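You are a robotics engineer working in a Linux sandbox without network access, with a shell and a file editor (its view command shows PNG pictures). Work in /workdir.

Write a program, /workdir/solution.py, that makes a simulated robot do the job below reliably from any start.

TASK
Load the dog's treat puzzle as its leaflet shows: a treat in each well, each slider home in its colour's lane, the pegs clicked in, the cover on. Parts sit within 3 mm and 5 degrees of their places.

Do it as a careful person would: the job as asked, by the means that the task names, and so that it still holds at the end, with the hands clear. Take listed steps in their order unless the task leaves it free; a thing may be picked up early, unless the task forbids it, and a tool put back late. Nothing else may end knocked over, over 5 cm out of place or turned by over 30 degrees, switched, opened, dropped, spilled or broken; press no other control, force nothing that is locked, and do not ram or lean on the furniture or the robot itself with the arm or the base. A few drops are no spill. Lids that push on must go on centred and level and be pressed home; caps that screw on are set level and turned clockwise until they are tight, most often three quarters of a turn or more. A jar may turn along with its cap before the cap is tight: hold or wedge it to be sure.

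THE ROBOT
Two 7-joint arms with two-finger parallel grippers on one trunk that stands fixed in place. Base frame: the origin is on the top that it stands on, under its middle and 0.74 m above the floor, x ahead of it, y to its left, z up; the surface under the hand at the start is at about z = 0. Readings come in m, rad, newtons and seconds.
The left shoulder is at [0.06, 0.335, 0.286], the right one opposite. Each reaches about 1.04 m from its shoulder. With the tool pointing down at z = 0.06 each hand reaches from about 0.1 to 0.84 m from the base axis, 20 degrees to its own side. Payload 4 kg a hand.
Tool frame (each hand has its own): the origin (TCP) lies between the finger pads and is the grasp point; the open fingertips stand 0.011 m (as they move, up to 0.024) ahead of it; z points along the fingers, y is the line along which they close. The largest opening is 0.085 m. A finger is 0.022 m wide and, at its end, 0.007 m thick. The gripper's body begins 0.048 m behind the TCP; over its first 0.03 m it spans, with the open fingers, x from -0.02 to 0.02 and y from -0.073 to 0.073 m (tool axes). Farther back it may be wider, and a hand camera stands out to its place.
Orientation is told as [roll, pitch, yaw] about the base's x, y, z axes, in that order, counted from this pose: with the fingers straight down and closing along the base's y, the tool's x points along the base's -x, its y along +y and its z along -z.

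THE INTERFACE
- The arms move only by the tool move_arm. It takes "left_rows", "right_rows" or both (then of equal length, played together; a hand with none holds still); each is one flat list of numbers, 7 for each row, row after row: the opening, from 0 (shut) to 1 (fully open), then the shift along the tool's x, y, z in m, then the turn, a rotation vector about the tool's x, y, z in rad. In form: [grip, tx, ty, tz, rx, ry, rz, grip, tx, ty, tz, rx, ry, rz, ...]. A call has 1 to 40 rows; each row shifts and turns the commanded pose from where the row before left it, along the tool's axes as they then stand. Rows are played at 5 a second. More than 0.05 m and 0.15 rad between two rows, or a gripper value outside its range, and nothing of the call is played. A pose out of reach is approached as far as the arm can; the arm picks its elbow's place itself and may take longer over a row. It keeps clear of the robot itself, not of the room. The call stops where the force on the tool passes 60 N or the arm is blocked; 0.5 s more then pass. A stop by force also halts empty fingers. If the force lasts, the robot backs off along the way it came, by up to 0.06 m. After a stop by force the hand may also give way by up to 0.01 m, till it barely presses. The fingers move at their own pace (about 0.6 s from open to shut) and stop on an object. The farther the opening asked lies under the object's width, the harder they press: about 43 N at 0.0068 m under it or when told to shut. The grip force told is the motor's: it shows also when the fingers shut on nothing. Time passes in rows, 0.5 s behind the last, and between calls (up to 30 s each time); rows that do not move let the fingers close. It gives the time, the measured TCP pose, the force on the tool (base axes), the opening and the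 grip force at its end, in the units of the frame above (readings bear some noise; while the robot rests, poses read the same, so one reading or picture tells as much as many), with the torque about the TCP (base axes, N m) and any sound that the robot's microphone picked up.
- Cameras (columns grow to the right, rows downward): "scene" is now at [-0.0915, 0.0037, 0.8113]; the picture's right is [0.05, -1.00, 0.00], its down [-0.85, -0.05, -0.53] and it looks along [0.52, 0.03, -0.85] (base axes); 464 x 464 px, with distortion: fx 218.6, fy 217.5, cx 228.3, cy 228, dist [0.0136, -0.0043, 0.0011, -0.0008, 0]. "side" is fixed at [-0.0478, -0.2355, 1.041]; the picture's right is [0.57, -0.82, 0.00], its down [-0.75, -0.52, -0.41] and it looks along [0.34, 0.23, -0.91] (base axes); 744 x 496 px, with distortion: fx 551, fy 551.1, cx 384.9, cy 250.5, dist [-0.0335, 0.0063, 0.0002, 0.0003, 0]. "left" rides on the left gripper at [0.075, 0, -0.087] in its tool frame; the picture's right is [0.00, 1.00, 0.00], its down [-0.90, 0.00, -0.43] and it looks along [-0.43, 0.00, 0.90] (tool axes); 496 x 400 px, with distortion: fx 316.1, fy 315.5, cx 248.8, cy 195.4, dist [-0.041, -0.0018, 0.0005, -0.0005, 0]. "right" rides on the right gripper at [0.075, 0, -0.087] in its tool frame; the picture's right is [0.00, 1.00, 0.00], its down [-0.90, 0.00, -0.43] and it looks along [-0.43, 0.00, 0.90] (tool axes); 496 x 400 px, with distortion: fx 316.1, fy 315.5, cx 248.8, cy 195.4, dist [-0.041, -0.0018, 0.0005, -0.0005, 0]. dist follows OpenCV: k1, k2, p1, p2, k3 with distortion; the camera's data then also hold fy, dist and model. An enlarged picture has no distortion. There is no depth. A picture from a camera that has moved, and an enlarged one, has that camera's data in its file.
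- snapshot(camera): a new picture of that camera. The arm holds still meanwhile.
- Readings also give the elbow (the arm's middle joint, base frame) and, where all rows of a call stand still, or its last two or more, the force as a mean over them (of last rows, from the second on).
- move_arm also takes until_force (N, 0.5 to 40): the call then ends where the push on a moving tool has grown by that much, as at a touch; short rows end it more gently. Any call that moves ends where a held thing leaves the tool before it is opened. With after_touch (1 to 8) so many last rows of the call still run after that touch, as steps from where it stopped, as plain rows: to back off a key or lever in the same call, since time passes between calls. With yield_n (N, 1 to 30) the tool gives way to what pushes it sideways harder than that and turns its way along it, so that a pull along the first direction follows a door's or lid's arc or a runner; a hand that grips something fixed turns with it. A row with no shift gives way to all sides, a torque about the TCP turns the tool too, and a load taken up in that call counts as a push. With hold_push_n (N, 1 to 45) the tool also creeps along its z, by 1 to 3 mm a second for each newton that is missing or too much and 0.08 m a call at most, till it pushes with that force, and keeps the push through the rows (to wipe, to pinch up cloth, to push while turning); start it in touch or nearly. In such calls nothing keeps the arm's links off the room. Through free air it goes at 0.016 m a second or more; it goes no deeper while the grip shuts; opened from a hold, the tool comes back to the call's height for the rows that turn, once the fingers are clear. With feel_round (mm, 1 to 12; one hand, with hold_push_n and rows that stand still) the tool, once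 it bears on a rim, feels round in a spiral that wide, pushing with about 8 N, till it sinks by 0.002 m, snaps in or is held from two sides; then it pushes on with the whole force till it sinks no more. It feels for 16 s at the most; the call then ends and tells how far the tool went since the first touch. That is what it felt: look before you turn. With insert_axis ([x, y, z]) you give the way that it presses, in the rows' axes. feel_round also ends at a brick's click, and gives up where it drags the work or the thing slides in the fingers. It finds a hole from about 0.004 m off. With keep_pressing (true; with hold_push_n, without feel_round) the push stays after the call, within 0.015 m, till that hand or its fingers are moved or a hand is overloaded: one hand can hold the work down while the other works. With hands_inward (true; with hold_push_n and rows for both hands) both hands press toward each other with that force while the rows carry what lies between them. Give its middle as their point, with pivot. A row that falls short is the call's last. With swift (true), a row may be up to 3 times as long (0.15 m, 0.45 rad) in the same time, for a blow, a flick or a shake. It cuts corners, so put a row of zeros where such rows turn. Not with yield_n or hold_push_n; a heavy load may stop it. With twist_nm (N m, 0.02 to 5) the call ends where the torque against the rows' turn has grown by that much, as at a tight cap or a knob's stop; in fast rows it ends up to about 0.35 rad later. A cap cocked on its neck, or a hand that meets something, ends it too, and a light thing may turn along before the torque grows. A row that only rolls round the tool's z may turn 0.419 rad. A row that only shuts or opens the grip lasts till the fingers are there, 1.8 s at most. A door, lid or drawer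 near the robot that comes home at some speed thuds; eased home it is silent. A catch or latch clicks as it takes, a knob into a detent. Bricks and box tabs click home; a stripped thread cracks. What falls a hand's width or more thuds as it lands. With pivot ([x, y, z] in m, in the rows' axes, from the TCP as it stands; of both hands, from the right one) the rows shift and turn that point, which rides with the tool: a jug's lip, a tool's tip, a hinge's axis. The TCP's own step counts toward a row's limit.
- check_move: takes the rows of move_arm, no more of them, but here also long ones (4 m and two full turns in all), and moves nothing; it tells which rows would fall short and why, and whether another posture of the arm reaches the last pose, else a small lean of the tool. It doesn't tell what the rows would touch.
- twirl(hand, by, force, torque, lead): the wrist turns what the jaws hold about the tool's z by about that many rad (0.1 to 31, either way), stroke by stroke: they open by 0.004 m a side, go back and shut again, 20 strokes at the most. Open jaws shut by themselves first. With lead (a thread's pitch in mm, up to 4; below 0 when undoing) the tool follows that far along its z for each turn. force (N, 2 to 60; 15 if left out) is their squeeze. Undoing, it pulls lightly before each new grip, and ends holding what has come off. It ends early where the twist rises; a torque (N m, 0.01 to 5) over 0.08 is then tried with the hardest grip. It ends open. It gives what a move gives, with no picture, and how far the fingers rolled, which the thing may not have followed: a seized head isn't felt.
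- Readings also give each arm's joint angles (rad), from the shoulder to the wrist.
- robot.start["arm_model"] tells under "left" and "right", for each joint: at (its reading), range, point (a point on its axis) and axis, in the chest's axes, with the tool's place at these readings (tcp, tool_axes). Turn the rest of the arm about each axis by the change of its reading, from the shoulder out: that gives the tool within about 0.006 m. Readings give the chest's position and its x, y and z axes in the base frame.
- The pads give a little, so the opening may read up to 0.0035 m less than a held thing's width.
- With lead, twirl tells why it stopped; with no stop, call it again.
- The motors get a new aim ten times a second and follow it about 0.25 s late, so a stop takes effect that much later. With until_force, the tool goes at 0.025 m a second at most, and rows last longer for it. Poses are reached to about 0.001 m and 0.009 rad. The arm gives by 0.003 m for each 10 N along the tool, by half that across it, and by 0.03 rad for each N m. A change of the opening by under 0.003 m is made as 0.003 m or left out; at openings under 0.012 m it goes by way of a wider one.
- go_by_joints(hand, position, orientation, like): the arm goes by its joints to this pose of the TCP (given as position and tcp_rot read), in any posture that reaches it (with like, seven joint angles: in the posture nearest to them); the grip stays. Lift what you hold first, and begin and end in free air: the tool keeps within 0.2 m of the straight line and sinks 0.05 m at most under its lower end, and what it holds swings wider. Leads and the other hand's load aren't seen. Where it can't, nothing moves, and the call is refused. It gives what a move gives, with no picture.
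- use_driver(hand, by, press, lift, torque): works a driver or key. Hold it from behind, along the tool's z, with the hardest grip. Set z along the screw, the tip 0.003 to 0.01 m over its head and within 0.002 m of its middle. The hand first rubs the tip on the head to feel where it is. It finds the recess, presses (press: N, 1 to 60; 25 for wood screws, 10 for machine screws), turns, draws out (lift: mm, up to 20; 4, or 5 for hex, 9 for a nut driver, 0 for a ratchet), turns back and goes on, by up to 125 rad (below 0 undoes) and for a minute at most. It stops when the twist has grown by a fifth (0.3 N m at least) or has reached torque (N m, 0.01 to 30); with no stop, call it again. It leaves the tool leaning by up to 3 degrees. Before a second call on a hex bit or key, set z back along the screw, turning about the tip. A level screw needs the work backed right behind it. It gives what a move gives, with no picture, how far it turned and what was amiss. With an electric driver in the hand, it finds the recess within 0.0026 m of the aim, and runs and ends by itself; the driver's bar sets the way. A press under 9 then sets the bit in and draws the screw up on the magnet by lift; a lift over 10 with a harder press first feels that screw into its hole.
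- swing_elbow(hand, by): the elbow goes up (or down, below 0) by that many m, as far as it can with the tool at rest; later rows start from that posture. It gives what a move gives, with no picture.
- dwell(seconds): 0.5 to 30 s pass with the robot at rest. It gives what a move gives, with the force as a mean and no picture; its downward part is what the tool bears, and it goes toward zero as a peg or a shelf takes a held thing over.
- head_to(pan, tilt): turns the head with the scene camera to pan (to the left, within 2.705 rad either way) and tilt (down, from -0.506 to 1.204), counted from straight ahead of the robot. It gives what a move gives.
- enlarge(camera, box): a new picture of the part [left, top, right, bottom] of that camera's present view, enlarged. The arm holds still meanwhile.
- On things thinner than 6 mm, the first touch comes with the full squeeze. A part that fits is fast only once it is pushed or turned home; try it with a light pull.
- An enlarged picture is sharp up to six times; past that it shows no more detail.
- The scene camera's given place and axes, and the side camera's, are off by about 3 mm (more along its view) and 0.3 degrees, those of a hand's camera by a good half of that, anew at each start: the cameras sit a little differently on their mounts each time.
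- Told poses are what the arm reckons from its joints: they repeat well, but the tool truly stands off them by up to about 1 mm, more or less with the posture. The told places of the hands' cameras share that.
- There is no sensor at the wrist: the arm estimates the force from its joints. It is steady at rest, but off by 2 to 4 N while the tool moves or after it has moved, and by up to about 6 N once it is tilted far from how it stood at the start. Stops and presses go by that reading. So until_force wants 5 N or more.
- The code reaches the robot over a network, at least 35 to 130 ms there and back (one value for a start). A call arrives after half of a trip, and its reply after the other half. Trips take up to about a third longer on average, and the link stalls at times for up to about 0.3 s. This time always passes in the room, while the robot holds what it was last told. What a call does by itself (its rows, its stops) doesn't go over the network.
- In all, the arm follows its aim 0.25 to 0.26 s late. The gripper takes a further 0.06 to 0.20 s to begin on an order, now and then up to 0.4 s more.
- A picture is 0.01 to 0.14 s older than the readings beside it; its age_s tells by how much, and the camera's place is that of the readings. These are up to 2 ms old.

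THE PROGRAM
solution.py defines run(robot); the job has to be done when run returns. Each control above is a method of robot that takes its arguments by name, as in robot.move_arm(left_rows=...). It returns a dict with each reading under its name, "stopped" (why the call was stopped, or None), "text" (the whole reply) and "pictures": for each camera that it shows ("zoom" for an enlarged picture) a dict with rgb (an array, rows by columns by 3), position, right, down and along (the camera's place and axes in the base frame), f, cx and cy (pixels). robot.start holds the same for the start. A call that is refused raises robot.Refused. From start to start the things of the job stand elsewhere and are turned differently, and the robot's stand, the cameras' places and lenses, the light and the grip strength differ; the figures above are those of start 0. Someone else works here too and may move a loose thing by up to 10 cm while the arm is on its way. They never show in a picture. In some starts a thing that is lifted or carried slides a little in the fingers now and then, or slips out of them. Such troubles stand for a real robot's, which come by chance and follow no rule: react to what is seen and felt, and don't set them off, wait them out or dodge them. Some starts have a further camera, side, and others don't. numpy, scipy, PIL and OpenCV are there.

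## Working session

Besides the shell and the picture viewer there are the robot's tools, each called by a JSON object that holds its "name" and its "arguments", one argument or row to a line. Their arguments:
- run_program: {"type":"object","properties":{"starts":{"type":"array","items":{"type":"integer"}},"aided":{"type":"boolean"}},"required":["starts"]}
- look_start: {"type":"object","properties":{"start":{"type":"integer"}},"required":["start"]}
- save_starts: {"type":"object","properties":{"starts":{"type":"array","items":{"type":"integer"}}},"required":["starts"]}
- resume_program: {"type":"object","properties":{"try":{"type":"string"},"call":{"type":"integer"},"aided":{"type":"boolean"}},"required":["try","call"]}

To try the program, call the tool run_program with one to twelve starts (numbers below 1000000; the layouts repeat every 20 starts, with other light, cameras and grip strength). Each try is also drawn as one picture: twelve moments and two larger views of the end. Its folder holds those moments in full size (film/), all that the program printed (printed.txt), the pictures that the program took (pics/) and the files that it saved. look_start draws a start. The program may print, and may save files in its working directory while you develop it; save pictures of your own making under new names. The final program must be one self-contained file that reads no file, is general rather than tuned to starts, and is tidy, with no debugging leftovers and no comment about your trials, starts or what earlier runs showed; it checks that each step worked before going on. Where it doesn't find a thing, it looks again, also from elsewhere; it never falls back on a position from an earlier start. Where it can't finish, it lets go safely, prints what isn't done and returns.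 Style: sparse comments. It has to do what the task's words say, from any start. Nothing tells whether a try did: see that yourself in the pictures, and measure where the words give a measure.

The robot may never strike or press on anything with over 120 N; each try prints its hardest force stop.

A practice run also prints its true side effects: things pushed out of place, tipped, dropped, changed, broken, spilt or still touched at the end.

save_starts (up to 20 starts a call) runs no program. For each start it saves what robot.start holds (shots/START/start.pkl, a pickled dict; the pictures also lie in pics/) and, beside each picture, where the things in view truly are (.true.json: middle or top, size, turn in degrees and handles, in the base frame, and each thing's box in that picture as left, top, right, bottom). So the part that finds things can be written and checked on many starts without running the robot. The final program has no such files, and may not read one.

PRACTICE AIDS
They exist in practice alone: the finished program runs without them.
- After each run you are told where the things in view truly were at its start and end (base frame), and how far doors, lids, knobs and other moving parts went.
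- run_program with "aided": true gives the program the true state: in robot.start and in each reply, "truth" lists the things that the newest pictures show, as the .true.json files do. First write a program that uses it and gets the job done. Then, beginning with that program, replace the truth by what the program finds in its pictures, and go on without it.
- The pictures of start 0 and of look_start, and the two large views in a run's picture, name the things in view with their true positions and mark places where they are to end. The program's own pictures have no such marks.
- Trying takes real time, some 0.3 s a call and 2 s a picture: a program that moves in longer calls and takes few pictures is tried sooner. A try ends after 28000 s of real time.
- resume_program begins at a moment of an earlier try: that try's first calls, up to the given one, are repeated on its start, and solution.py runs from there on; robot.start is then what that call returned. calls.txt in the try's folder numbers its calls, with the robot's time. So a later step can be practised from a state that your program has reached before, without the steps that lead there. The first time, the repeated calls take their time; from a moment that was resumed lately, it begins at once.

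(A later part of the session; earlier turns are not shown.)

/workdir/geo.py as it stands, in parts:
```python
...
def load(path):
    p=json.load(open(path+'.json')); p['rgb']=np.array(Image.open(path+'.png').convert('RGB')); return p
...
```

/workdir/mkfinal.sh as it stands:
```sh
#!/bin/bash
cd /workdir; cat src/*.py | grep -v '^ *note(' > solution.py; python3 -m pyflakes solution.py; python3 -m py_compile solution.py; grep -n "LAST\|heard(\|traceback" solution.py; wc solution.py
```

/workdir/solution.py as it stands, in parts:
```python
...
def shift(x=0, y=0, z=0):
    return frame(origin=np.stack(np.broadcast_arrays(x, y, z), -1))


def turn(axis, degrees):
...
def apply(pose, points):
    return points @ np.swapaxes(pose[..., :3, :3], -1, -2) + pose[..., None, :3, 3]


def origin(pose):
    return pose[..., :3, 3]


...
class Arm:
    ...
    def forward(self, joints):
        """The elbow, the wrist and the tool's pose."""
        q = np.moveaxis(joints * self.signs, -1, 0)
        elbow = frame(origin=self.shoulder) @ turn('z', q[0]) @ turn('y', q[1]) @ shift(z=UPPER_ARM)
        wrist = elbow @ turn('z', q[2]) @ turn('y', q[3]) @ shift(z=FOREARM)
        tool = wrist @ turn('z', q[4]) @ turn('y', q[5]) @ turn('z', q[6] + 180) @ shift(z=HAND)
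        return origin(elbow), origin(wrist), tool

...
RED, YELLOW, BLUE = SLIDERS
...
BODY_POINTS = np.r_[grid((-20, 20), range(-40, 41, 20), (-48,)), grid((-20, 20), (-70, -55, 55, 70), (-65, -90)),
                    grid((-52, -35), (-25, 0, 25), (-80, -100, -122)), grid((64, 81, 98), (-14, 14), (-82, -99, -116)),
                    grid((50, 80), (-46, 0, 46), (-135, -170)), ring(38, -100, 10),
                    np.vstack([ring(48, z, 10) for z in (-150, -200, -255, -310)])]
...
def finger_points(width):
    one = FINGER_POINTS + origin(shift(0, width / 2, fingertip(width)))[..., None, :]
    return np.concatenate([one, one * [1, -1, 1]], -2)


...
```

View /workdir/pics/m1.png

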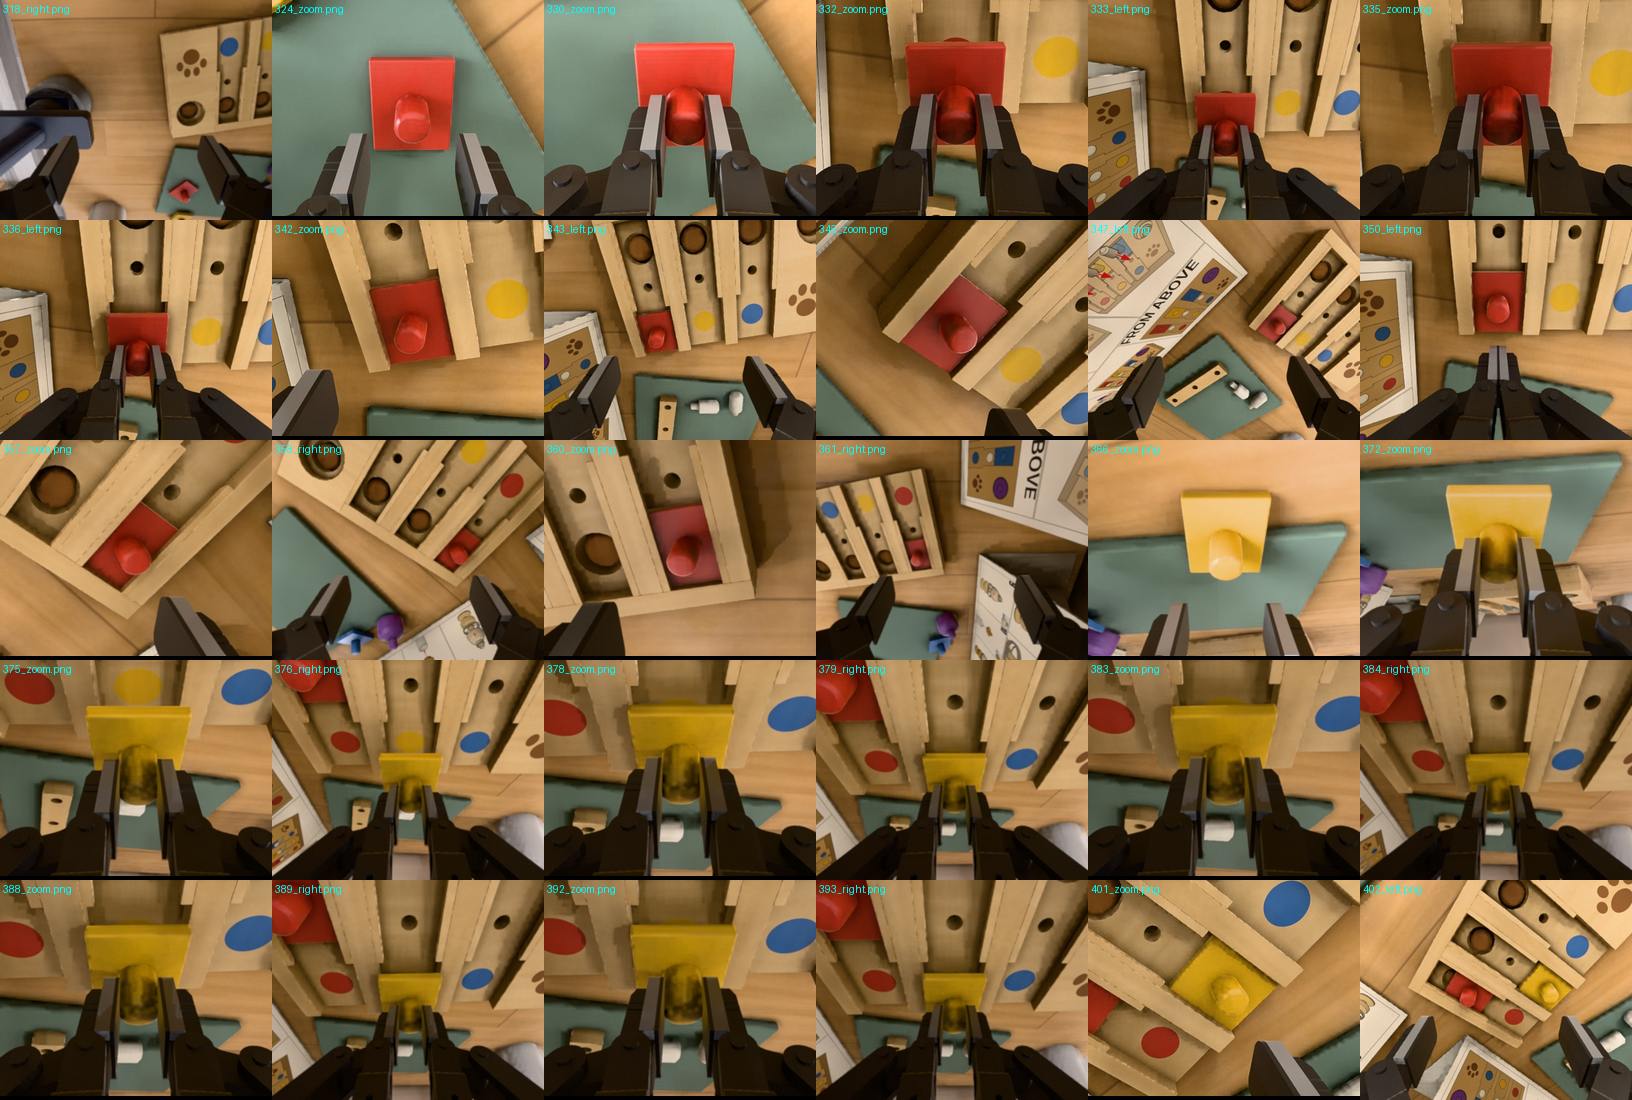

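```bash
cd /workdir; cat > probe.py <<'E'
def run(robot):
    s = robot.start
    for k in s:
        if k.startswith(('left_', 'right_')) or k in ('text',):
            print(k, s[k])
E
cp probe.py solution.py; cat src/g_plan.py; cat src/c_arm.py
```

```text
# ---------------------------------------------------------------- keeping clear

FINGER_POINTS = np.r_[grid((-11, -4, 4, 11), (0, 7), (0,)), grid((-11, 0, 11), (0, 12), (-7, -15, -24, -33)),
                      grid((-15, 0, 15), (10, 30), (-46,))]
BODY_POINTS = np.r_[grid((-20, 20), range(-40, 41, 20), (-48,)), grid((-20, 20), (-70, -55, 55, 70), (-65, -90)),
                    grid((-52, -35), (-25, 0, 25), (-80, -100, -122)), grid((64, 81, 98), (-14, 14), (-82, -99, -116)),
                    grid((50, 80), (-46, 0, 46), (-135, -170)), ring(38, -100, 10),
                    np.vstack([ring(48, z, 10) for z in (-150, -200, -255, -310)])]
JOINT_POINTS = 54 * np.r_[ring(1, 0, 8), ring(0.7, -0.7, 6), [[0, 0, -1]]]


def finger_points(width):
    one = FINGER_POINTS + origin(shift(0, width / 2, fingertip(width)))[..., None, :]
    return np.concatenate([one, one * [1, -1, 1]], -2)


def park_pose(arm, scene):
    return shift(330, scene.wall - 105 if arm.side > 0 else -470, 330) @ turn('z', 90 * arm.side) @ DOWN


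def way_out(poses):
    """The direction nearest to up that keeps a part between the pads."""
    closing = poses[..., :3, 1]
    way = UP - closing * closing[..., 2:]
    return way / (norm(way, axis=-1, keepdims=True) + 1e-9)


class Space:
    """What an arm may not touch: the scene, grown by margins, and the other arm."""

    def __init__(self, scene, arms, without=None):
        self.bare = scene.heights(without).astype(np.float32)
        self.tight, self.roomy, self.wide = (cv2.dilate(self.bare, disc(margin / CELL)) for margin in (2, 6, 10))
        self.wall, self.parks = scene.wall, {arm: park_pose(arm, scene) for arm in arms}

    @staticmethod
    def gap(heights, points):
        return (points[..., 2] - heights[cells(points)]).min(-1)

    def body_gap(self, arm, joints, poses):
        elbow, wrist, _ = arm.forward(joints)
        links = [joint[:, None] + JOINT_POINTS for joint in (elbow, (elbow + wrist) / 2, wrist)]
        points = np.concatenate([apply(poses, BODY_POINTS)] + links, 1)
        other = next(origin(pose) for key, pose in self.parks.items() if key is not arm)
        crowded = (arm.side * (points[..., 1] - other[1]) < 125) & (points[..., 2] > other[2] - 50)
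        walled = (elbow[:, 1] > self.wall - 95) | (wrist[:, 1] > self.wall - 78)
        return np.where(crowded.any(-1) | walled, -1, self.gap(self.wide, points))

    def finger_cost(self, poses, width, room):
        """The cost of being near things, for fingers that come in with so much room and close to that width."""
        points = np.concatenate([apply(poses, finger_points(width + extra)) for extra in {0, room}], 1)
        points = np.concatenate([points + step * way_out(poses)[:, None] for step in (0, 12)], 1)
        return np.select([self.gap(heights, points) >= 1.2 for heights in (self.roomy, self.tight, self.bare)], [0, 2, 7], np.inf)

    def arm_cost(self, arm, poses, costs, back=35):
        """Adds the cost of holding each tool pose and of leaving it by that much; also gives the joints."""
        total, joints = np.full(len(poses), np.inf), np.zeros((len(poses), 7))
        ok = np.flatnonzero(np.isfinite(costs))
        away = frame(origin=back * way_out(poses[ok])) @ poses[ok]
        q = arm.inverse(poses[ok])
        backed = arm.inverse(away, q)
        reached = np.abs(q - backed).max(1) < 40
        ok, q, away, backed = ok[reached], q[reached], away[reached], backed[reached]
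        body = np.minimum(self.body_gap(arm, q, poses[ok]), self.body_gap(arm, backed, away))
        strain = np.clip(np.abs(q[:, 3:]) - [134, 120, 95, 125], 0, None).sum(1) / 15
        total[ok], joints[ok] = np.where(body >= 4, costs[ok] + strain + np.clip(20 - body, 0, None) / 10, np.inf), q
        return total, joints

    def rate(self, arm, poses, width, room=0, back=35):
        return self.arm_cost(arm, poses, self.finger_cost(poses, width, room), back)

    def clearance(self, arm, joints, load):
        poses = arm.forward(joints)[2]
        tips = apply(poses, np.r_[finger_points(arm.width), load])
        return np.minimum(self.body_gap(arm, joints, poses), self.gap(self.roomy, tips)), origin(poses)

    def passable(self, arm, start, end, load):
        steps = int(np.abs(end - start).max() / 1.5) + 3
        gaps, path = self.clearance(arm, np.linspace(start, end, steps), load)
        away = np.min([norm(path - path[k], axis=1) for k in (0, -1)], 0)
        direct = norm(path - np.linspace(path[0], path[-1], steps), axis=1).max() < 170
        direct &= path[:, 2].min() > min(path[0, 2], path[-1, 2]) - 40
        return direct and (gaps >= np.minimum(min(gaps[0], gaps[-1], 4) - 3 + 0.15 * away, 15)).all()

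    def route(self, arm, goal, load, random, spread):
        """Joint waypoints to the goal, if any: the shortest free path through raised and scattered stops."""
        start = arm.joints * [1, 1, 0, 1, 1, 1, 1]
        scatter = random.uniform(-1, 1, (150, 7)) * [15, 15, 0, 20, 15, 20, 15] - [0, 10, 0, 0, 0, 0, 0]
        stops = [start + (goal - start) * random.random((150, 7)) + spread * scatter]
        for joints in (start, goal):
            pose = arm.forward(joints)[2]
            stops.append(arm.inverse(shift(z=np.array([30, 70, 130, 200])) @ pose, joints))
            stops.append(arm.inverse(pose @ shift(z=np.array([-50, -110])), joints))
        stops = np.vstack(stops)
        stops = stops[((stops > JOINT_LOW) & (stops < JOINT_HIGH) & (np.abs(stops[:, 5:6]) > 8)).all(1)]
        nodes = np.vstack([arm.joints, goal, stops[self.clearance(arm, stops, load)[0] > 15]])
        lengths, free = 15 + norm(nodes[:, None] - nodes, axis=-1), set()
        for _ in range(800):
            onward, path = dijkstra(lengths, indices=1, return_predecessors=True)[1], [0]
            while path[-1] not in (1, -9999):
                path.append(onward[path[-1]])
            if path[-1] != 1:
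                break
            for leg in zip(path, path[1:]):
                if leg not in free and not self.passable(arm, *nodes[list(leg)], load):
                    lengths[leg] = lengths[leg[::-1]] = np.inf
                    break
                free.add(leg)
            else:
                return list(nodes[path[1:]])
        return []


# ---------------------------------------------------------------- choosing grasps

SPINS = turn('z', np.arange(0, 360, 15))
RELEASE = 7.


class Grip:
    """A way to hold a part: the tool's pose in its frame, and whether it can be put into the puzzle so."""

    def __init__(self, tips, width, cost, final=False, slants=(0,)):
        self.tool, self.width, self.cost, self.final = tips @ shift(z=-fingertip(width)), width, cost, final
        self.slants = np.array(slants)


def grips(kind):
    """Lean is about the closing axis; side shifts the pads across the part; sink is how low the tips' corner goes."""
    def corner(lean):
        return 11 * abs(np.sin(np.radians(lean)))

    def across(lean, height, side=0, depth=0):
        return shift(z=height) @ turn('y', lean) @ DOWN @ shift(side, 0, depth)

    def from_side(lean, height, sink):
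        return across(lean, height, depth=(sink - corner(lean - 90)) / corner(lean) * 11)

    def lengthwise(width, sinks, cost):
        return [Grip(turn('x', 90) @ turn('z', flip) @ DOWN @ shift(side, 0, sink), width, cost + abs(side) / 4)
                for flip, side, sink in grid((0, 180), (0, 5, -5), sinks)]

    if kind is PEG:
        found = [Grip(across(lean, 4), 22, abs(abs(lean) - 42) / 10 + 2 * (lean > 0), True)
                 for lean in (-36, -42, -48, 36, 42, 48)]
        found += [Grip(across(lean, 5), 22, 0.5, True) for lean in (0, 18, -18)]
        found += [Grip(from_side(sign * lean, height, sink), 22, abs(lean - 90) / 20 + abs(height - 8) / 3 + (8.5 - sink) / 1.5)
                  for sign, lean, height, sink in grid((1, -1), range(42, 139, 12), (0, 8, 16), (8.5, 5.5, 2.5))
                  if sink > 5 or abs(lean - 90) < 15]
        found += [Grip(from_side(sign * lean, 23, sink), 22, 6 + (8.5 - sink) / 1.5)
                  for sign, lean, sink in grid((1, -1), (66, 78, 90, 102), (8.5, 4))]
        found += [Grip(from_side(sign * lean, -24, sink), 10, 5 + (7 - sink) / 1.5)
                  for sign, lean, sink in grid((1, -1), (90, 102, 114, 126), (7, 3))]
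        return found + lengthwise(48, (8, 4), 4)
    if kind is TREAT:
        slants = {-2.5: (0, 8, -8, 15, -15), 0.5: (0, 8, -8), 2.7: (0,)}
        found = [Grip(across(lean, max(sink, corner(lean) - 6.5), side), 26, abs(lean) / 7 + (sink + 2.5) / 1.5 + abs(side) / 2,
                      abs(lean) <= 24 and not side, slants[sink] if abs(lean) <= 24 else (0,))
                 for lean, sink, side in grid(range(-48, 49, 12), slants, (0, 4, -4))]
        found += [Grip(from_side(sign * lean, 0, sink), 26, 4 + (9 - sink) / 2)
                  for sign, lean, sink in grid((1, -1), range(54, 127, 12), (9, 5, 2.4))]
        return found + lengthwise(16, (6, 1), 6)
    found = [Grip(turn('z', spin) @ across(lean, (10.5 if kind is COVER else -0.5) + 0.8 * corner(lean)), 2 * kind.grip_radius,
                  abs(lean) / 7 + 3 * abs(np.cos(np.radians(spin))), abs(lean) <= 24 and abs(spin % 180 - 90) <= 30)
             for spin, lean in grid(range(0, 360, 15) if kind in SLIDERS else (90,), range(-48, 49, 12))]
    # The rest are for a part that has fallen over.
    if kind is COVER:
        return found + [Grip(across(sign * lean, -13, depth=9), 47, lean / 7) for sign, lean in grid((1, -1), range(66, 109, 6))]
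    return found + [Grip(turn('z', spin) @ across(sign * lean, -11.5, depth=4), 45 if spin % 180 else 56, lean / 7)
                    for spin, sign, lean in grid(range(0, 360, 90), (1, -1), range(84, 133, 12))]


GRIPS = {kind: grips(kind) for kind in (TREAT, PEG, COVER, *SLIDERS)}
Grasp = collections.namedtuple('Grasp', 'cost arm grip tool opening joints')


def find_grasps(space, kind, pose, finals=False, scatter=np.zeros, step=15, skew=np.eye(4)):
    """The best way for each arm to take the part with each grip, cheapest first."""
    grips = [grip for grip in GRIPS[kind] if grip.final or not finals]
    ends = turn('y', [0, 180] if kind is TREAT and tilt(pose) > 55 else [0])
    spins = (ends[:, None] @ turn('z', [0] if kind in SLIDERS else np.arange(0, 360, step))).reshape(-1, 1, 4, 4)
    tools = [(spins @ turn('x', grip.slants) @ grip.tool).reshape(-1, 4, 4) for grip in grips]
    index = np.repeat(np.arange(len(grips)), list(map(len, tools)))
    costs = np.concatenate([np.tile(grip.cost + np.abs(grip.slants) / 4, len(spins)) for grip in grips])
    tools = np.concatenate(tools) @ skew
    poses = pose @ tools
    keep = (np.abs(poses[:, 2, 1]) < 0.55) & (poses[:, 2, 2] < -0.5)
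    tools, poses, index, costs = tools[keep], poses[keep], index[keep], costs[keep]
    widths, rooms = np.array([grip.width for grip in grips])[index], (18, 8)
    table = np.array([space.finger_cost(poses, widths, room) + 2 * k for k, room in enumerate(rooms)])
    costs = costs + table.min(0) + 3 * np.abs(poses[:, 2, 1]) + scatter(len(costs))
    openings, found = widths + np.take(rooms, table.argmin(0)), {}
    for arm in space.parks:
        total, joints = space.arm_cost(arm, poses, costs)
        for k in np.argsort(total)[:np.isfinite(total).sum()]:
            if (arm, index[k]) not in found:
                found[arm, index[k]] = Grasp(total[k], arm, grips[index[k]], tools[k], openings[k], joints[k])
    return sorted(found.values(), key=lambda grasp: grasp.cost)


def best_carry(space, grasps, goals, limit=np.inf):
    """The cheapest grasp with a goal; goals gives poses and prices for a part's pose in the tool's frame."""
    best = limit, None, None
    for grasp in grasps[:30]:
        poses, prices = goals(inv(grasp.grip.tool))
        if len(poses) and grasp.cost + prices.min() < best[0]:
            costs, joints = space.rate(grasp.arm, poses @ grasp.grip.tool, grasp.grip.width, RELEASE)
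            costs += grasp.cost + prices + np.abs(joints - grasp.joints).max(1) / 150
            if costs.min() < best[0]:
                best = costs.min(), grasp, poses[costs.argmin()]
    return best


def entries(place, puzzle):
    """The poses at which a part may be let go of over its place, and their prices."""
    lifts, prices = {TREAT: ((15, 20, 26.5, 29.5), (0, 0.3, 3, 4)), PEG: ((6, 8), (0, 1))}.get(place.kind, ((0,), (0,)))
    x, y, z = place.home
    y, spins = (DOT_Y - 4, SPINS[::12]) if place.kind in SLIDERS else (y, SPINS)
    return (puzzle @ shift(x, y, z + np.array(lifts))[:, None] @ spins).reshape(-1, 4, 4), np.repeat(prices, len(spins))


def set_downs(kind, held):
    """The poses over the origin at which a part so held may be let go of, and their prices."""
    poses = frame((SPINS[::2, None] @ turn('y', np.arange(-54, 55, 6)) @ DOWN @ held)[..., :3, :3].reshape(-1, 3, 3))
    lean, on_side = tilt(poses), np.abs(tilt(poses) - 90)
    if kind is PEG:
        prices = np.where(on_side < 10, on_side / 3, np.inf)
    elif kind is TREAT:
        prices = np.select([on_side > 47, on_side < 4], [(90 - on_side) / 10, 9], np.inf)
    else:
        prices = np.where(lean < (25 if kind is COVER else 75), lean / 5, np.inf)
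    poses, prices = poses[np.isfinite(prices)], prices[np.isfinite(prices)]
    return shift(z=0.7 - apply(poses, kind.points)[..., 2].min(-1)) @ poses, prices


def free_spots(scene, part):
    """Level places with room around them, the handiest first."""
    height, radius = scene.heights(part).astype(np.float32), part.kind.radius
    level = cv2.dilate(height, disc((radius + 6) / CELL)) == cv2.erode(height, disc((radius + 6) / CELL))
    roomy = cv2.dilate(height, disc((radius + 24) / CELL)) <= np.minimum(height + 10, BOARD_TOP)
    x, y = plan_in(np.eye(4))
    good = (level & roomy & (x > 140) & (x < 460) & (y > scene.wall - 1100))[::8, ::8]
    points = (FLOOR_PLAN + height[..., None] * UP)[::8, ::8][good]
    spots = []
    for point in points[np.argsort(norm(points - origin(part.pose), axis=1) + norm(points - origin(scene.puzzle), axis=1))]:
        if all(norm(point - other) > 35 for other in spots):
            spots.append(point)
    return spots[:20]


def plan_stage(scene, space, part, grasps, entry, limit):
    """A carry to a free spot from which the part is easy to put in."""
    kind, best = part.kind, (limit, None, None)
    rests = SPINS[::2] @ turn('y', 90) if kind is PEG else SPINS[:1]
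    rests = shift(z=-apply(rests[0], kind.points)[:, 2].min()) @ rests

    def goals(held):
        poses, prices = set_downs(kind, held)
        return shift(*spot) @ poses, prices + onward[(poses[:, :3, 2] @ rests[:, :3, 2].T).argmax(1)]

    for spot in free_spots(scene, part):
        onward = np.array([best_carry(space, find_grasps(space, kind, shift(*spot) @ rest, True), lambda _: entry)[0]
                           for rest in rests])
        best = min(best, best_carry(space, grasps, goals, best[0]), key=lambda carry: carry[0])
        if best[0] < grasps[0].cost + 5:
            break
    return best


# ---------------------------------------------------------------- arms

UPPER_ARM, FOREARM, HAND = 420.8, 314.4, 309.5
JOINT_LOW = np.array([-120, -120, -170, 10, -160, -110, -158])
JOINT_HIGH = np.array([120, 120, 170, 142, 160, 110, 158])
FULL_OPENING = 85.


def fingertip(width):
    """How far the fingertips stand ahead of the TCP."""
    return np.sqrt(57 ** 2 - (width / 2 - 6) ** 2) - 32.7


class Arm:
    def __init__(self, robot, name):
        self.robot, self.name = robot, name
        self.side = 1 if name == 'left' else -1
        self.shoulder = 1000 * np.array(robot.start['chest position']) + [60, 330 * self.side, 0]
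        self.signs = np.array([-self.side, 1, self.side, 1, self.side, 1, self.side])
        self.opening, self.snaps = FULL_OPENING, 0
        self.mount, self.calibrated = np.eye(4), False
        self.read(robot.start)
        self.camera = View(robot.start['pictures'][name])
        self.camera.pose = inv(self.pose) @ self.camera.told

    def read(self, reply):
        def get(key):
            return np.array(reply[f'{self.name}_{key}'])
        self.pose = frame(Rotation.from_euler('xyz', get('tcp_rot')).as_matrix(), 1000 * get('position')) @ DOWN
        self.joints = np.degrees(get('joint angles'))
        self.width, self.force = 1000 * get('width'), get('ft_force')
        self.snaps += 'snap' in reply['text']
        return reply

    def forward(self, joints):
        """The elbow, the wrist and the tool's pose."""
        q = np.moveaxis(joints * self.signs, -1, 0)
        elbow = frame(origin=self.shoulder) @ turn('z', q[0]) @ turn('y', q[1]) @ shift(z=UPPER_ARM)
        wrist = elbow @ turn('z', q[2]) @ turn('y', q[3]) @ shift(z=FOREARM)
        tool = wrist @ turn('z', q[4]) @ turn('y', q[5]) @ turn('z', q[6] + 180) @ shift(z=HAND)
        return origin(elbow), origin(wrist), tool

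    def inverse(self, pose, near=None):
        """Joints with the elbow up that reach the pose; NaN where there are none."""
        x, y, z = np.moveaxis(origin(pose @ shift(z=-HAND)) - self.shoulder, -1, 0)
        reach = np.sqrt(x * x + y * y + z * z)
        bend = np.arccos(np.clip((reach ** 2 - UPPER_ARM ** 2 - FOREARM ** 2) / (2 * UPPER_ARM * FOREARM), -1, 1))
        lift = np.arccos(z / reach) - np.arctan2(FOREARM * np.sin(bend), UPPER_ARM + FOREARM * np.cos(bend))
        swing = np.arctan2(y, x)
        m = turn('y', -np.degrees(lift + bend)) @ turn('z', -np.degrees(swing)) @ pose
        first = np.degrees(np.stack([swing, lift, 0 * x, bend, np.arctan2(m[..., 1, 2], m[..., 0, 2]),
                                     np.arccos(np.clip(m[..., 2, 2], -1, 1)),
                                     np.arctan2(-m[..., 2, 1], m[..., 2, 0])], -1))
        both = np.stack([first, first * [1, 1, 1, 1, 1, -1, 1] + [0, 0, 0, 0, 180, 0, 180]]) * self.signs
        both = (both + 180) % 360 - 180
        cost = norm(both - (self.joints if near is None else near), axis=-1) + np.abs(both[..., 4])
        cost[((both < JOINT_LOW) | (both > JOINT_HIGH)).any(-1)] = np.inf
        best = np.where((cost[0] <= cost[1])[..., None], both[0], both[1])
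        return np.where(np.isfinite(cost.min(0))[..., None], best, np.nan)

    def swing(self, joints, splits=3):
        """A move by the joints, in halves where the robot refuses the whole."""
        pose = self.forward(joints)[2]
        try:
            reply = self.read(self.robot.go_by_joints(
                hand=self.name, position=(origin(pose) / 1000).tolist(), like=np.radians(joints).tolist(),
                orientation=Rotation.from_matrix((pose @ DOWN)[:3, :3]).as_euler('xyz').tolist()))
        except self.robot.Refused as refusal:
            note('refused', self.name, self.joints, joints, refusal)
            if not splits:
                raise Retry(f'the {self.name} arm cannot go there: {refusal}')
            self.swing((self.joints + joints) / 2, splits - 1)
            return self.swing(joints, splits - 1)
        if reply['stopped']:
            raise Retry(reply['stopped'])

    def play(self, rows, **options):
        rows = [float(v) for row in rows for v in (self.opening / FULL_OPENING, *row)]
        return self.read(self.robot.move_arm(**{f'{self.name}_rows': rows}, **options))

    def line(self, goal, speed=80, **options):
        """A straight move at so many mm a second."""
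        step = inv(self.pose) @ goal
        spin = Rotation.from_matrix(step[:3, :3]).as_rotvec()
        count = int(np.clip(np.ceil(max(norm(origin(step)) * 5 / speed, norm(spin) / 0.08)), 1, 38))
        shifts = Rotation.from_rotvec(np.outer(np.arange(count), -spin / count)).apply(origin(step) / count / 1000)
        return self.play([(*s, *spin / count) for s in shifts], **options)

    def grip(self, opening):
        self.opening = float(np.clip(opening, 0, FULL_OPENING))
        return self.play(np.zeros((3, 6)))

    def reach(self, goal, speed=60, within=0.6):
        """A straight move that ends precisely."""
        for _ in range(3):
            if norm(origin(self.pose - goal)) > within and self.line(goal, speed)['stopped']:
                raise Retry(f'the {self.name} hand met something')
        if norm(origin(self.pose - goal)) > 2.5:
            raise Retry(f'the {self.name} hand falls short')

    def look(self, point=None, half=50):
        """A picture from the hand: all of it, or enlarged to so many mm about a point."""
        if point is None:
            picture = self.robot.snapshot(camera=self.name)['pictures'][self.name]
        else:
            local = apply(inv(self.pose), np.array([point]))[0]
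            size = np.array(self.camera.clear.shape[::-1])
            extent = size / 2 * np.clip(2 * half * self.camera.scale(local) / size[1], 1 / 6, 0.98)
            middle = np.clip(self.camera.project(local), extent, size - extent)
            box = np.r_[np.ceil(middle - extent), np.floor(middle + extent)].astype(int).tolist()
            picture = self.robot.enlarge(camera=self.name, box=box)['pictures']['zoom']
        return View(picture, self.mount, self.pose, self.width)
```

{"name": "resume_program", "arguments": {
  "try": "023_start109",
  "call": 328
}}

```text
start 109: the program ran to its end; ended at 610 s after 0 calls; force stops 0; side effects: puzzle yellow is still touched; picture: runs/024_start109/film.png
truly, at the start (base frame, m): treat puzzle middle [0.314, 0.052, 0.019], turned -171.0 degrees; round dog treat middle [0.436, 0.426, 0.018], turned -94.0 degrees; round dog treat middle [0.331, 0.36, 0.018], turned -174.0 degrees; round dog treat middle [0.334, 0.434, 0.018], turned -61.0 degrees; round dog treat middle [0.402, 0.211, 0.013], turned -85.0 degrees; red slider middle [0.247, -0.227, 0.025], turned -42.0 degrees; yellow slider middle [0.255, -0.34, 0.022], turned -13.0 degrees; blue slider middle [0.443, -0.239, 0.024], turned -98.0 degrees; round cover middle [0.464, -0.159, 0.031], turned -111.0 degrees; locking peg middle [0.325, 0.272, 0.021], turned 8.0 degrees; locking peg middle [0.268, 0.27, 0.021], turned 92.0 degrees; treat puzzle leaflet middle [0.581, 0.315, 0.133], turned -90.0 degrees; treat board middle [0.336, 0.339, 0.012], turned -96.0 degrees; oil lamp leaflet middle [0.619, -0.2, 0.133], turned -90.0 degrees; slider board middle [0.319, -0.227, 0.005], turned -98.0 degrees
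truly, at the end (base frame, m): treat puzzle middle [0.314, 0.051, 0.019], turned -171.0 degrees; round dog treat middle [0.413, 0.023, 0.015], turned 172.0 degrees; round dog treat middle [0.227, -0.007, 0.015], turned 59.0 degrees; round dog treat middle [0.292, 0.003, 0.015], turned 145.0 degrees; round dog treat middle [0.353, 0.014, 0.015], turned -154.0 degrees; red slider middle [0.413, 0.023, 0.041], turned 9.0 degrees; yellow slider middle [0.352, -0.256, 0.06], turned -5.0 degrees; blue slider middle [0.444, -0.239, 0.024], turned -98.0 degrees; round cover middle [0.464, -0.159, 0.031], turned -111.0 degrees; locking peg middle [0.325, 0.274, 0.021], turned 89.0 degrees; locking peg middle [0.271, 0.27, 0.021], turned 6.0 degrees; slider board middle [0.319, -0.227, 0.005], turned -98.0 degrees; oil lamp leaflet middle [0.619, -0.2, 0.133], turned -90.0 degrees; treat board middle [0.336, 0.339, 0.012], turned -96.0 degrees; treat puzzle leaflet middle [0.581, 0.315, 0.133], turned -90.0 degrees
text clock: 610.1
left_position: [0.3298, 0.539, 0.3299]
left_tcp_rot: [0.002, 0.002, 1.571]
left_ft_force: [2.1, -0.2, -0.1]
left_ft_torque: [-0.02, 0.23, -0.05]
left_width: 0.0
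left_grip_force: 23.5
left_joint angles: [-0.545, 0.08, 0.129, 1.702, -0.01, 1.363, 2.246]
left_elbow: [0.087, 0.3519, 0.705]
right_position: [0.3521, -0.2646, 0.0862]
right_tcp_rot: [0.033, -0.307, 1.487]
right_ft_force: [-0.6, -0.9, 0.1]
right_ft_torque: [0.15, -0.36, 0.03]
right_width: 0.018
right_grip_force: 28.6
right_joint angles: [-0.08, 0.421, 0.028, 2.316, -0.649, 0.543, -0.96]
right_elbow: [0.231, -0.349, 0.6699]
chest position: [0.0, 0.0001, 0.2858]
chest axes: [[1.0, 0.0, 0.0], [0.0, 1.0, 0.0], [0.0, 0.0, 1.0]]
head pan, tilt: [0.108, 1.035]
left_position [0.3298, 0.539, 0.3299]
left_tcp_rot [0.002, 0.002, 1.571]
left_ft_force [2.1, -0.2, -0.1]
left_ft_torque [-0.02, 0.23, -0.05]
left_width 0.0
left_grip_force 23.5
left_joint angles [-0.545, 0.08, 0.129, 1.702, -0.01, 1.363, 2.246]
left_elbow [0.087, 0.3519, 0.705]
right_position [0.3521, -0.2646, 0.0862]
right_tcp_rot [0.033, -0.307, 1.487]
right_ft_force [-0.6, -0.9, 0.1]
right_ft_torque [0.15, -0.36, 0.03]
right_width 0.018
right_grip_force 28.6
right_joint angles [-0.08, 0.421, 0.028, 2.316, -0.649, 0.543, -0.96]
right_elbow [0.231, -0.349, 0.6699]
```

```bash
cd /workdir; head -5 solution.py; ls runs | tail -3
```

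```text
def run(robot):
    s = robot.start
    for k in s:
        if k.startswith(('left_', 'right_')) or k in ('text',):
            print(k, s[k])
023_start108
023_start109
024_start109
```

{"name": "resume_program", "arguments": {
  "try": "023_start109",
  "call": 329
}}

```text
start 109: the program ran to its end; ended at 613 s after 0 calls; force stops 0; side effects: puzzle yellow is still touched; picture: runs/025_start109/film.png
truly, at the start (base frame, m): treat puzzle middle [0.314, 0.052, 0.019], turned -171.0 degrees; round dog treat middle [0.436, 0.426, 0.018], turned -94.0 degrees; round dog treat middle [0.331, 0.36, 0.018], turned -174.0 degrees; round dog treat middle [0.334, 0.434, 0.018], turned -61.0 degrees; round dog treat middle [0.402, 0.211, 0.013], turned -85.0 degrees; red slider middle [0.247, -0.227, 0.025], turned -42.0 degrees; yellow slider middle [0.255, -0.34, 0.022], turned -13.0 degrees; blue slider middle [0.443, -0.239, 0.024], turned -98.0 degrees; round cover middle [0.464, -0.159, 0.031], turned -111.0 degrees; locking peg middle [0.325, 0.272, 0.021], turned 8.0 degrees; locking peg middle [0.268, 0.27, 0.021], turned 92.0 degrees; treat puzzle leaflet middle [0.581, 0.315, 0.133], turned -90.0 degrees; treat board middle [0.336, 0.339, 0.012], turned -96.0 degrees; oil lamp leaflet middle [0.619, -0.2, 0.133], turned -90.0 degrees; slider board middle [0.319, -0.227, 0.005], turned -98.0 degrees
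truly, at the end (base frame, m): treat puzzle middle [0.314, 0.051, 0.019], turned -171.0 degrees; round dog treat middle [0.227, -0.007, 0.015], turned 59.0 degrees; round dog treat middle [0.292, 0.003, 0.015], turned 145.0 degrees; round dog treat middle [0.353, 0.014, 0.015], turned -154.0 degrees; red slider middle [0.41, 0.044, 0.041], turned 9.0 degrees; yellow slider middle [0.336, 0.115, 0.078], turned 9.0 degrees; blue slider middle [0.444, -0.239, 0.024], turned -98.0 degrees; round cover middle [0.464, -0.159, 0.031], turned -111.0 degrees; locking peg middle [0.325, 0.274, 0.021], turned 89.0 degrees; locking peg middle [0.271, 0.27, 0.021], turned 6.0 degrees; locking peg middle [0.118, 0.42, 0.011], turned 169.0 degrees; treat board middle [0.336, 0.339, 0.012], turned -96.0 degrees; treat puzzle leaflet middle [0.581, 0.315, 0.133], turned -90.0 degrees; slider board middle [0.319, -0.227, 0.005], turned -98.0 degrees; oil lamp leaflet middle [0.619, -0.2, 0.133], turned -90.0 degrees
text clock: 613.1
left_position: [0.3298, 0.539, 0.3299]
left_tcp_rot: [0.002, 0.002, 1.571]
left_ft_force: [2.1, -0.1, -0.1]
left_ft_torque: [-0.03, 0.23, -0.05]
left_width: 0.0
left_grip_force: 23.5
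left_joint angles: [-0.545, 0.08, 0.129, 1.702, -0.01, 1.363, 2.246]
left_elbow: [0.087, 0.3529, 0.705]
right_position: [0.3383, 0.1032, 0.1038]
right_tcp_rot: [0.0, -0.436, 1.735]
right_ft_force: [0.6, -1.3, -0.9]
right_ft_torque: [0.34, -0.11, -0.06]
right_width: 0.018
right_grip_force: 28.6
right_joint angles: [0.789, 0.595, 0.0, 1.894, -0.771, 0.515, -1.541]
right_elbow: [0.23, -0.166, 0.6339]
chest position: [0.0, 0.0001, 0.2858]
chest axes: [[1.0, 0.0, 0.0], [0.0, 1.0, 0.0], [0.0, 0.0, 1.0]]
head pan, tilt: [0.108, 1.035]
left_position [0.3298, 0.539, 0.3299]
left_tcp_rot [0.002, 0.002, 1.571]
left_ft_force [2.1, -0.1, -0.1]
left_ft_torque [-0.03, 0.23, -0.05]
left_width 0.0
left_grip_force 23.5
left_joint angles [-0.545, 0.08, 0.129, 1.702, -0.01, 1.363, 2.246]
left_elbow [0.087, 0.3529, 0.705]
right_position [0.3383, 0.1032, 0.1038]
right_tcp_rot [0.0, -0.436, 1.735]
right_ft_force [0.6, -1.3, -0.9]
right_ft_torque [0.34, -0.11, -0.06]
right_width 0.018
right_grip_force 28.6
right_joint angles [0.789, 0.595, 0.0, 1.894, -0.771, 0.515, -1.541]
right_elbow [0.23, -0.166, 0.6339]
```

```bash
cd /workdir; cp sol_v023.py solution.py; export OMP_NUM_THREADS=1; cat > t38.py <<'E'
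import pickle, numpy as np
from sol_v023 import *
class R: pass
r=R(); r.start=pickle.load(open('shots/9/start.pkl','rb'))
arm=Arm(r,'right')
a=np.degrees([-0.08, 0.421, 0.028, 2.316, -0.649, 0.543, -0.96]); b=np.degrees([0.789, 0.595, 0.0, 1.894, -0.771, 0.515, -1.541])
Tb=arm.forward(b)[2]
part=shift(336,115,78)@turn('z',9)
hold=inv(Tb)@part
knob=np.array([413,23])
for s in np.linspace(0,1,21):
    T=arm.forward(a+(b-a)*s)[2]
    pts=apply(T@hold,YELLOW.points)
    f=apply(T,finger_points(18)); body=apply(T,BODY_POINTS)
    d=norm(pts[:,:2]-knob,axis=1)
    print(round(s,2),origin(T).round(0),origin(T@hold).round(0),'lowest',pts[:,2].min().round(1),'nearest to knob',d.min().round(0),'z there',pts[d.argmin(),2].round(0),'body',body[:,2].min().round(0))
E
python3 t38.py; sed -n 1,70p src/e_puzzle.py
```

```text
0.0 [ 351. -266.   86.] [ 350. -256.   59.] lowest 39.4 nearest to knob 257.0 z there 45.0 body 124.0
0.05 [ 360. -253.   86.] [ 358. -243.   59.] lowest 39.7 nearest to knob 243.0 z there 45.0 body 124.0
0.1 [ 367. -239.   86.] [ 366. -229.   59.] lowest 40.0 nearest to knob 228.0 z there 46.0 body 125.0
0.15 [ 374. -225.   86.] [ 373. -215.   59.] lowest 40.4 nearest to knob 213.0 z there 46.0 body 125.0
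0.2 [ 381. -209.   87.] [ 379. -199.   59.] lowest 41.0 nearest to knob 197.0 z there 47.0 body 125.0
0.25 [ 386. -193.   87.] [ 385. -183.   60.] lowest 41.6 nearest to knob 180.0 z there 47.0 body 126.0
0.3 [ 391. -176.   88.] [ 389. -166.   60.] lowest 42.3 nearest to knob 162.0 z there 48.0 body 126.0
0.35 [ 394. -159.   88.] [ 393. -148.   61.] lowest 43.2 nearest to knob 144.0 z there 49.0 body 127.0
0.4 [ 397. -141.   89.] [ 395. -130.   62.] lowest 44.1 nearest to knob 126.0 z there 50.0 body 128.0
0.45 [ 398. -122.   90.] [ 397. -111.   63.] lowest 45.1 nearest to knob 107.0 z there 51.0 body 128.0
0.5 [ 399. -103.   91.] [398. -92.  64.] lowest 46.1 nearest to knob 87.0 z there 52.0 body 129.0
0.55 [399. -83.  91.] [397. -72.  65.] lowest 47.3 nearest to knob 67.0 z there 54.0 body 129.0
0.6 [397. -63.  93.] [395. -52.  66.] lowest 48.6 nearest to knob 46.0 z there 55.0 body 130.0
0.65 [394. -43.  94.] [392. -31.  67.] lowest 50.0 nearest to knob 25.0 z there 56.0 body 131.0
0.7 [390. -22.  95.] [388. -10.  68.] lowest 51.5 nearest to knob 7.0 z there 58.0 body 132.0
0.75 [385.  -1.  96.] [383.  10.  70.] lowest 53.1 nearest to knob 19.0 z there 55.0 body 133.0
0.8 [378.  19.  97.] [376.  32.  71.] lowest 54.9 nearest to knob 20.0 z there 63.0 body 134.0
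0.85 [370.  40.  99.] [368.  53.  73.] lowest 56.7 nearest to knob 20.0 z there 60.0 body 135.0
0.9 [361.  61. 100.] [359.  74.  74.] lowest 58.7 nearest to knob 39.0 z there 61.0 body 136.0
0.95 [351.  82. 102.] [348.  94.  76.] lowest 60.8 nearest to knob 61.0 z there 63.0 body 136.0
1.0 [339. 102. 104.] [336. 115.  78.] lowest 63.0 nearest to knob 85.0 z there 64.0 body 137.0


# ---------------------------------------------------------------- the puzzle, in its own frame

LANES = (-93., -31., 31.)
DOT_Y, HOLE_Y, WELL_Y, LIP_Y, END_Y = -54.5, 0.5, 43.5, -22.5, 72.5
WELL_FLOOR, LANE_FLOOR, PUZZLE_TOP = 7., 26., 38.
WELLS = [(x, WELL_Y) for x in (*LANES, 96.)]
UP, ALONG = np.array([0, 0, 1.]), np.array([0, 1., 0])


class Place:
    """Where a part belongs. Its last stretch there runs along way, and is so long."""

    def __init__(self, name, kind, home, way=-UP, stretch=0):
        self.name, self.kind, self.home, self.way, self.stretch = name, kind, np.array(home), way, stretch

    def short_by(self, point):
        return (self.home - point) @ self.way

    def nearest(self, point):
        return self.home - self.way * np.clip(self.short_by(point), 0, self.stretch)


STEPS = [[Place(f'a treat in well {k + 1}', TREAT, (x, y, 15)) for k, (x, y) in enumerate(WELLS)],
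         [Place(f'the {kind.name} home', kind, (x, 44, 41), ALONG, 112) for kind, x in zip(SLIDERS, LANES)],
         [Place(f'the peg behind the {kind.name}', PEG, (x, HOLE_Y, 36), -UP, 10.5) for kind, x in zip(SLIDERS, LANES)],
         [Place('the cover on', COVER, (*WELLS[3], 50.5), -UP, 8)]]
PLACES = [place for step in STEPS for place in step]


def puzzle_height(x, y):
    off_lane = np.min([np.abs(x - lane) for lane in LANES], 0)
    sunk = (off_lane < np.where(y < LIP_Y, 23, 18)) & (y < END_Y) | (np.hypot(x - WELLS[3][0], y - WELL_Y) < 24)
    height = np.where(sunk, LANE_FLOOR, PUZZLE_TOP)
    height[np.min([np.hypot(x - well, y - WELL_Y) for well, _ in WELLS], 0) < 16] = WELL_FLOOR
    return height * ((np.abs(x) < 130) & (np.abs(y) < 87.5))


def puzzle_edges():
    """Points on the puzzle's edges, their directions, and which lie on ovals: wells, holes, dots and the paw print."""
    ovals = [(*WELLS[3], PUZZLE_TOP, 24, 24)] + [(x, y, LANE_FLOOR, 16.1, 16.1) for x, y in WELLS]
    ovals += [(92.1, -51.3, PUZZLE_TOP, 11.9, 11.1)]
    ovals += [(92.1 + x, y, PUZZLE_TOP, 5, 6.9) for x, y in ((-17.5, -39.55), (-7, -28.65), (7, -28.65), (17.5, -39.55))]
    lines = [(-128, 87.5, 128, 87.5), (-130, -85, -130, 85), (130, -85, 130, 85), (56, -87.5, 128, -87.5)]
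    for x in LANES:
        ovals += [(x, DOT_Y, LANE_FLOOR, 13.5, 13.5), (x, HOLE_Y, LANE_FLOOR, 5, 5)]
        lines += [(x - 16, END_Y, x + 16, END_Y)]
        for side in (-1, 1):
            lines += [(x + 17.9 * side, LIP_Y, x + 17.9 * side, END_Y), (x + 22.9 * side, -86, x + 22.9 * side, LIP_Y)]
    edges = []
    for x, y, z, half_x, half_y in ovals:
        axes = np.array([half_x, half_y, 0])
        edges += [(p * axes + [x, y, z], np.cross(p, UP) * axes / half_x, True) for p in ring(1, 0, 10 + int(1.5 * half_x))]
    for x0, y0, x1, y1 in lines:
        start, span = np.array([x0, y0, PUZZLE_TOP]), np.array([x1 - x0, y1 - y0, 0])
        edges += [(start + span * s / norm(span), span / norm(span), False) for s in np.arange(3, norm(span) - 2, 6)]
    return [np.array(column) for column in zip(*edges)]


EDGE_POINTS, EDGE_WAYS, EDGE_ROUND = puzzle_edges()


def in_sight(view, puzzle, points):
    """Which points the puzzle's own rims do not hide."""
    eye, shown = apply(inv(puzzle), origin(view.pose)[None])[0], np.ones(len(points), bool)
    for level, margin in ((LANE_FLOOR, 0.5), (PUZZLE_TOP, 1.5)):
        rim = points + (eye - points) * (level - points[:, 2:]) / (eye[2] - points[:, 2:])
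        free = np.all([puzzle_height(*(rim + step)[:, :2].T) < level for step in ring(margin, 0, 4)], 0)
        shown &= free | (points[:, 2] > level - 1)
```

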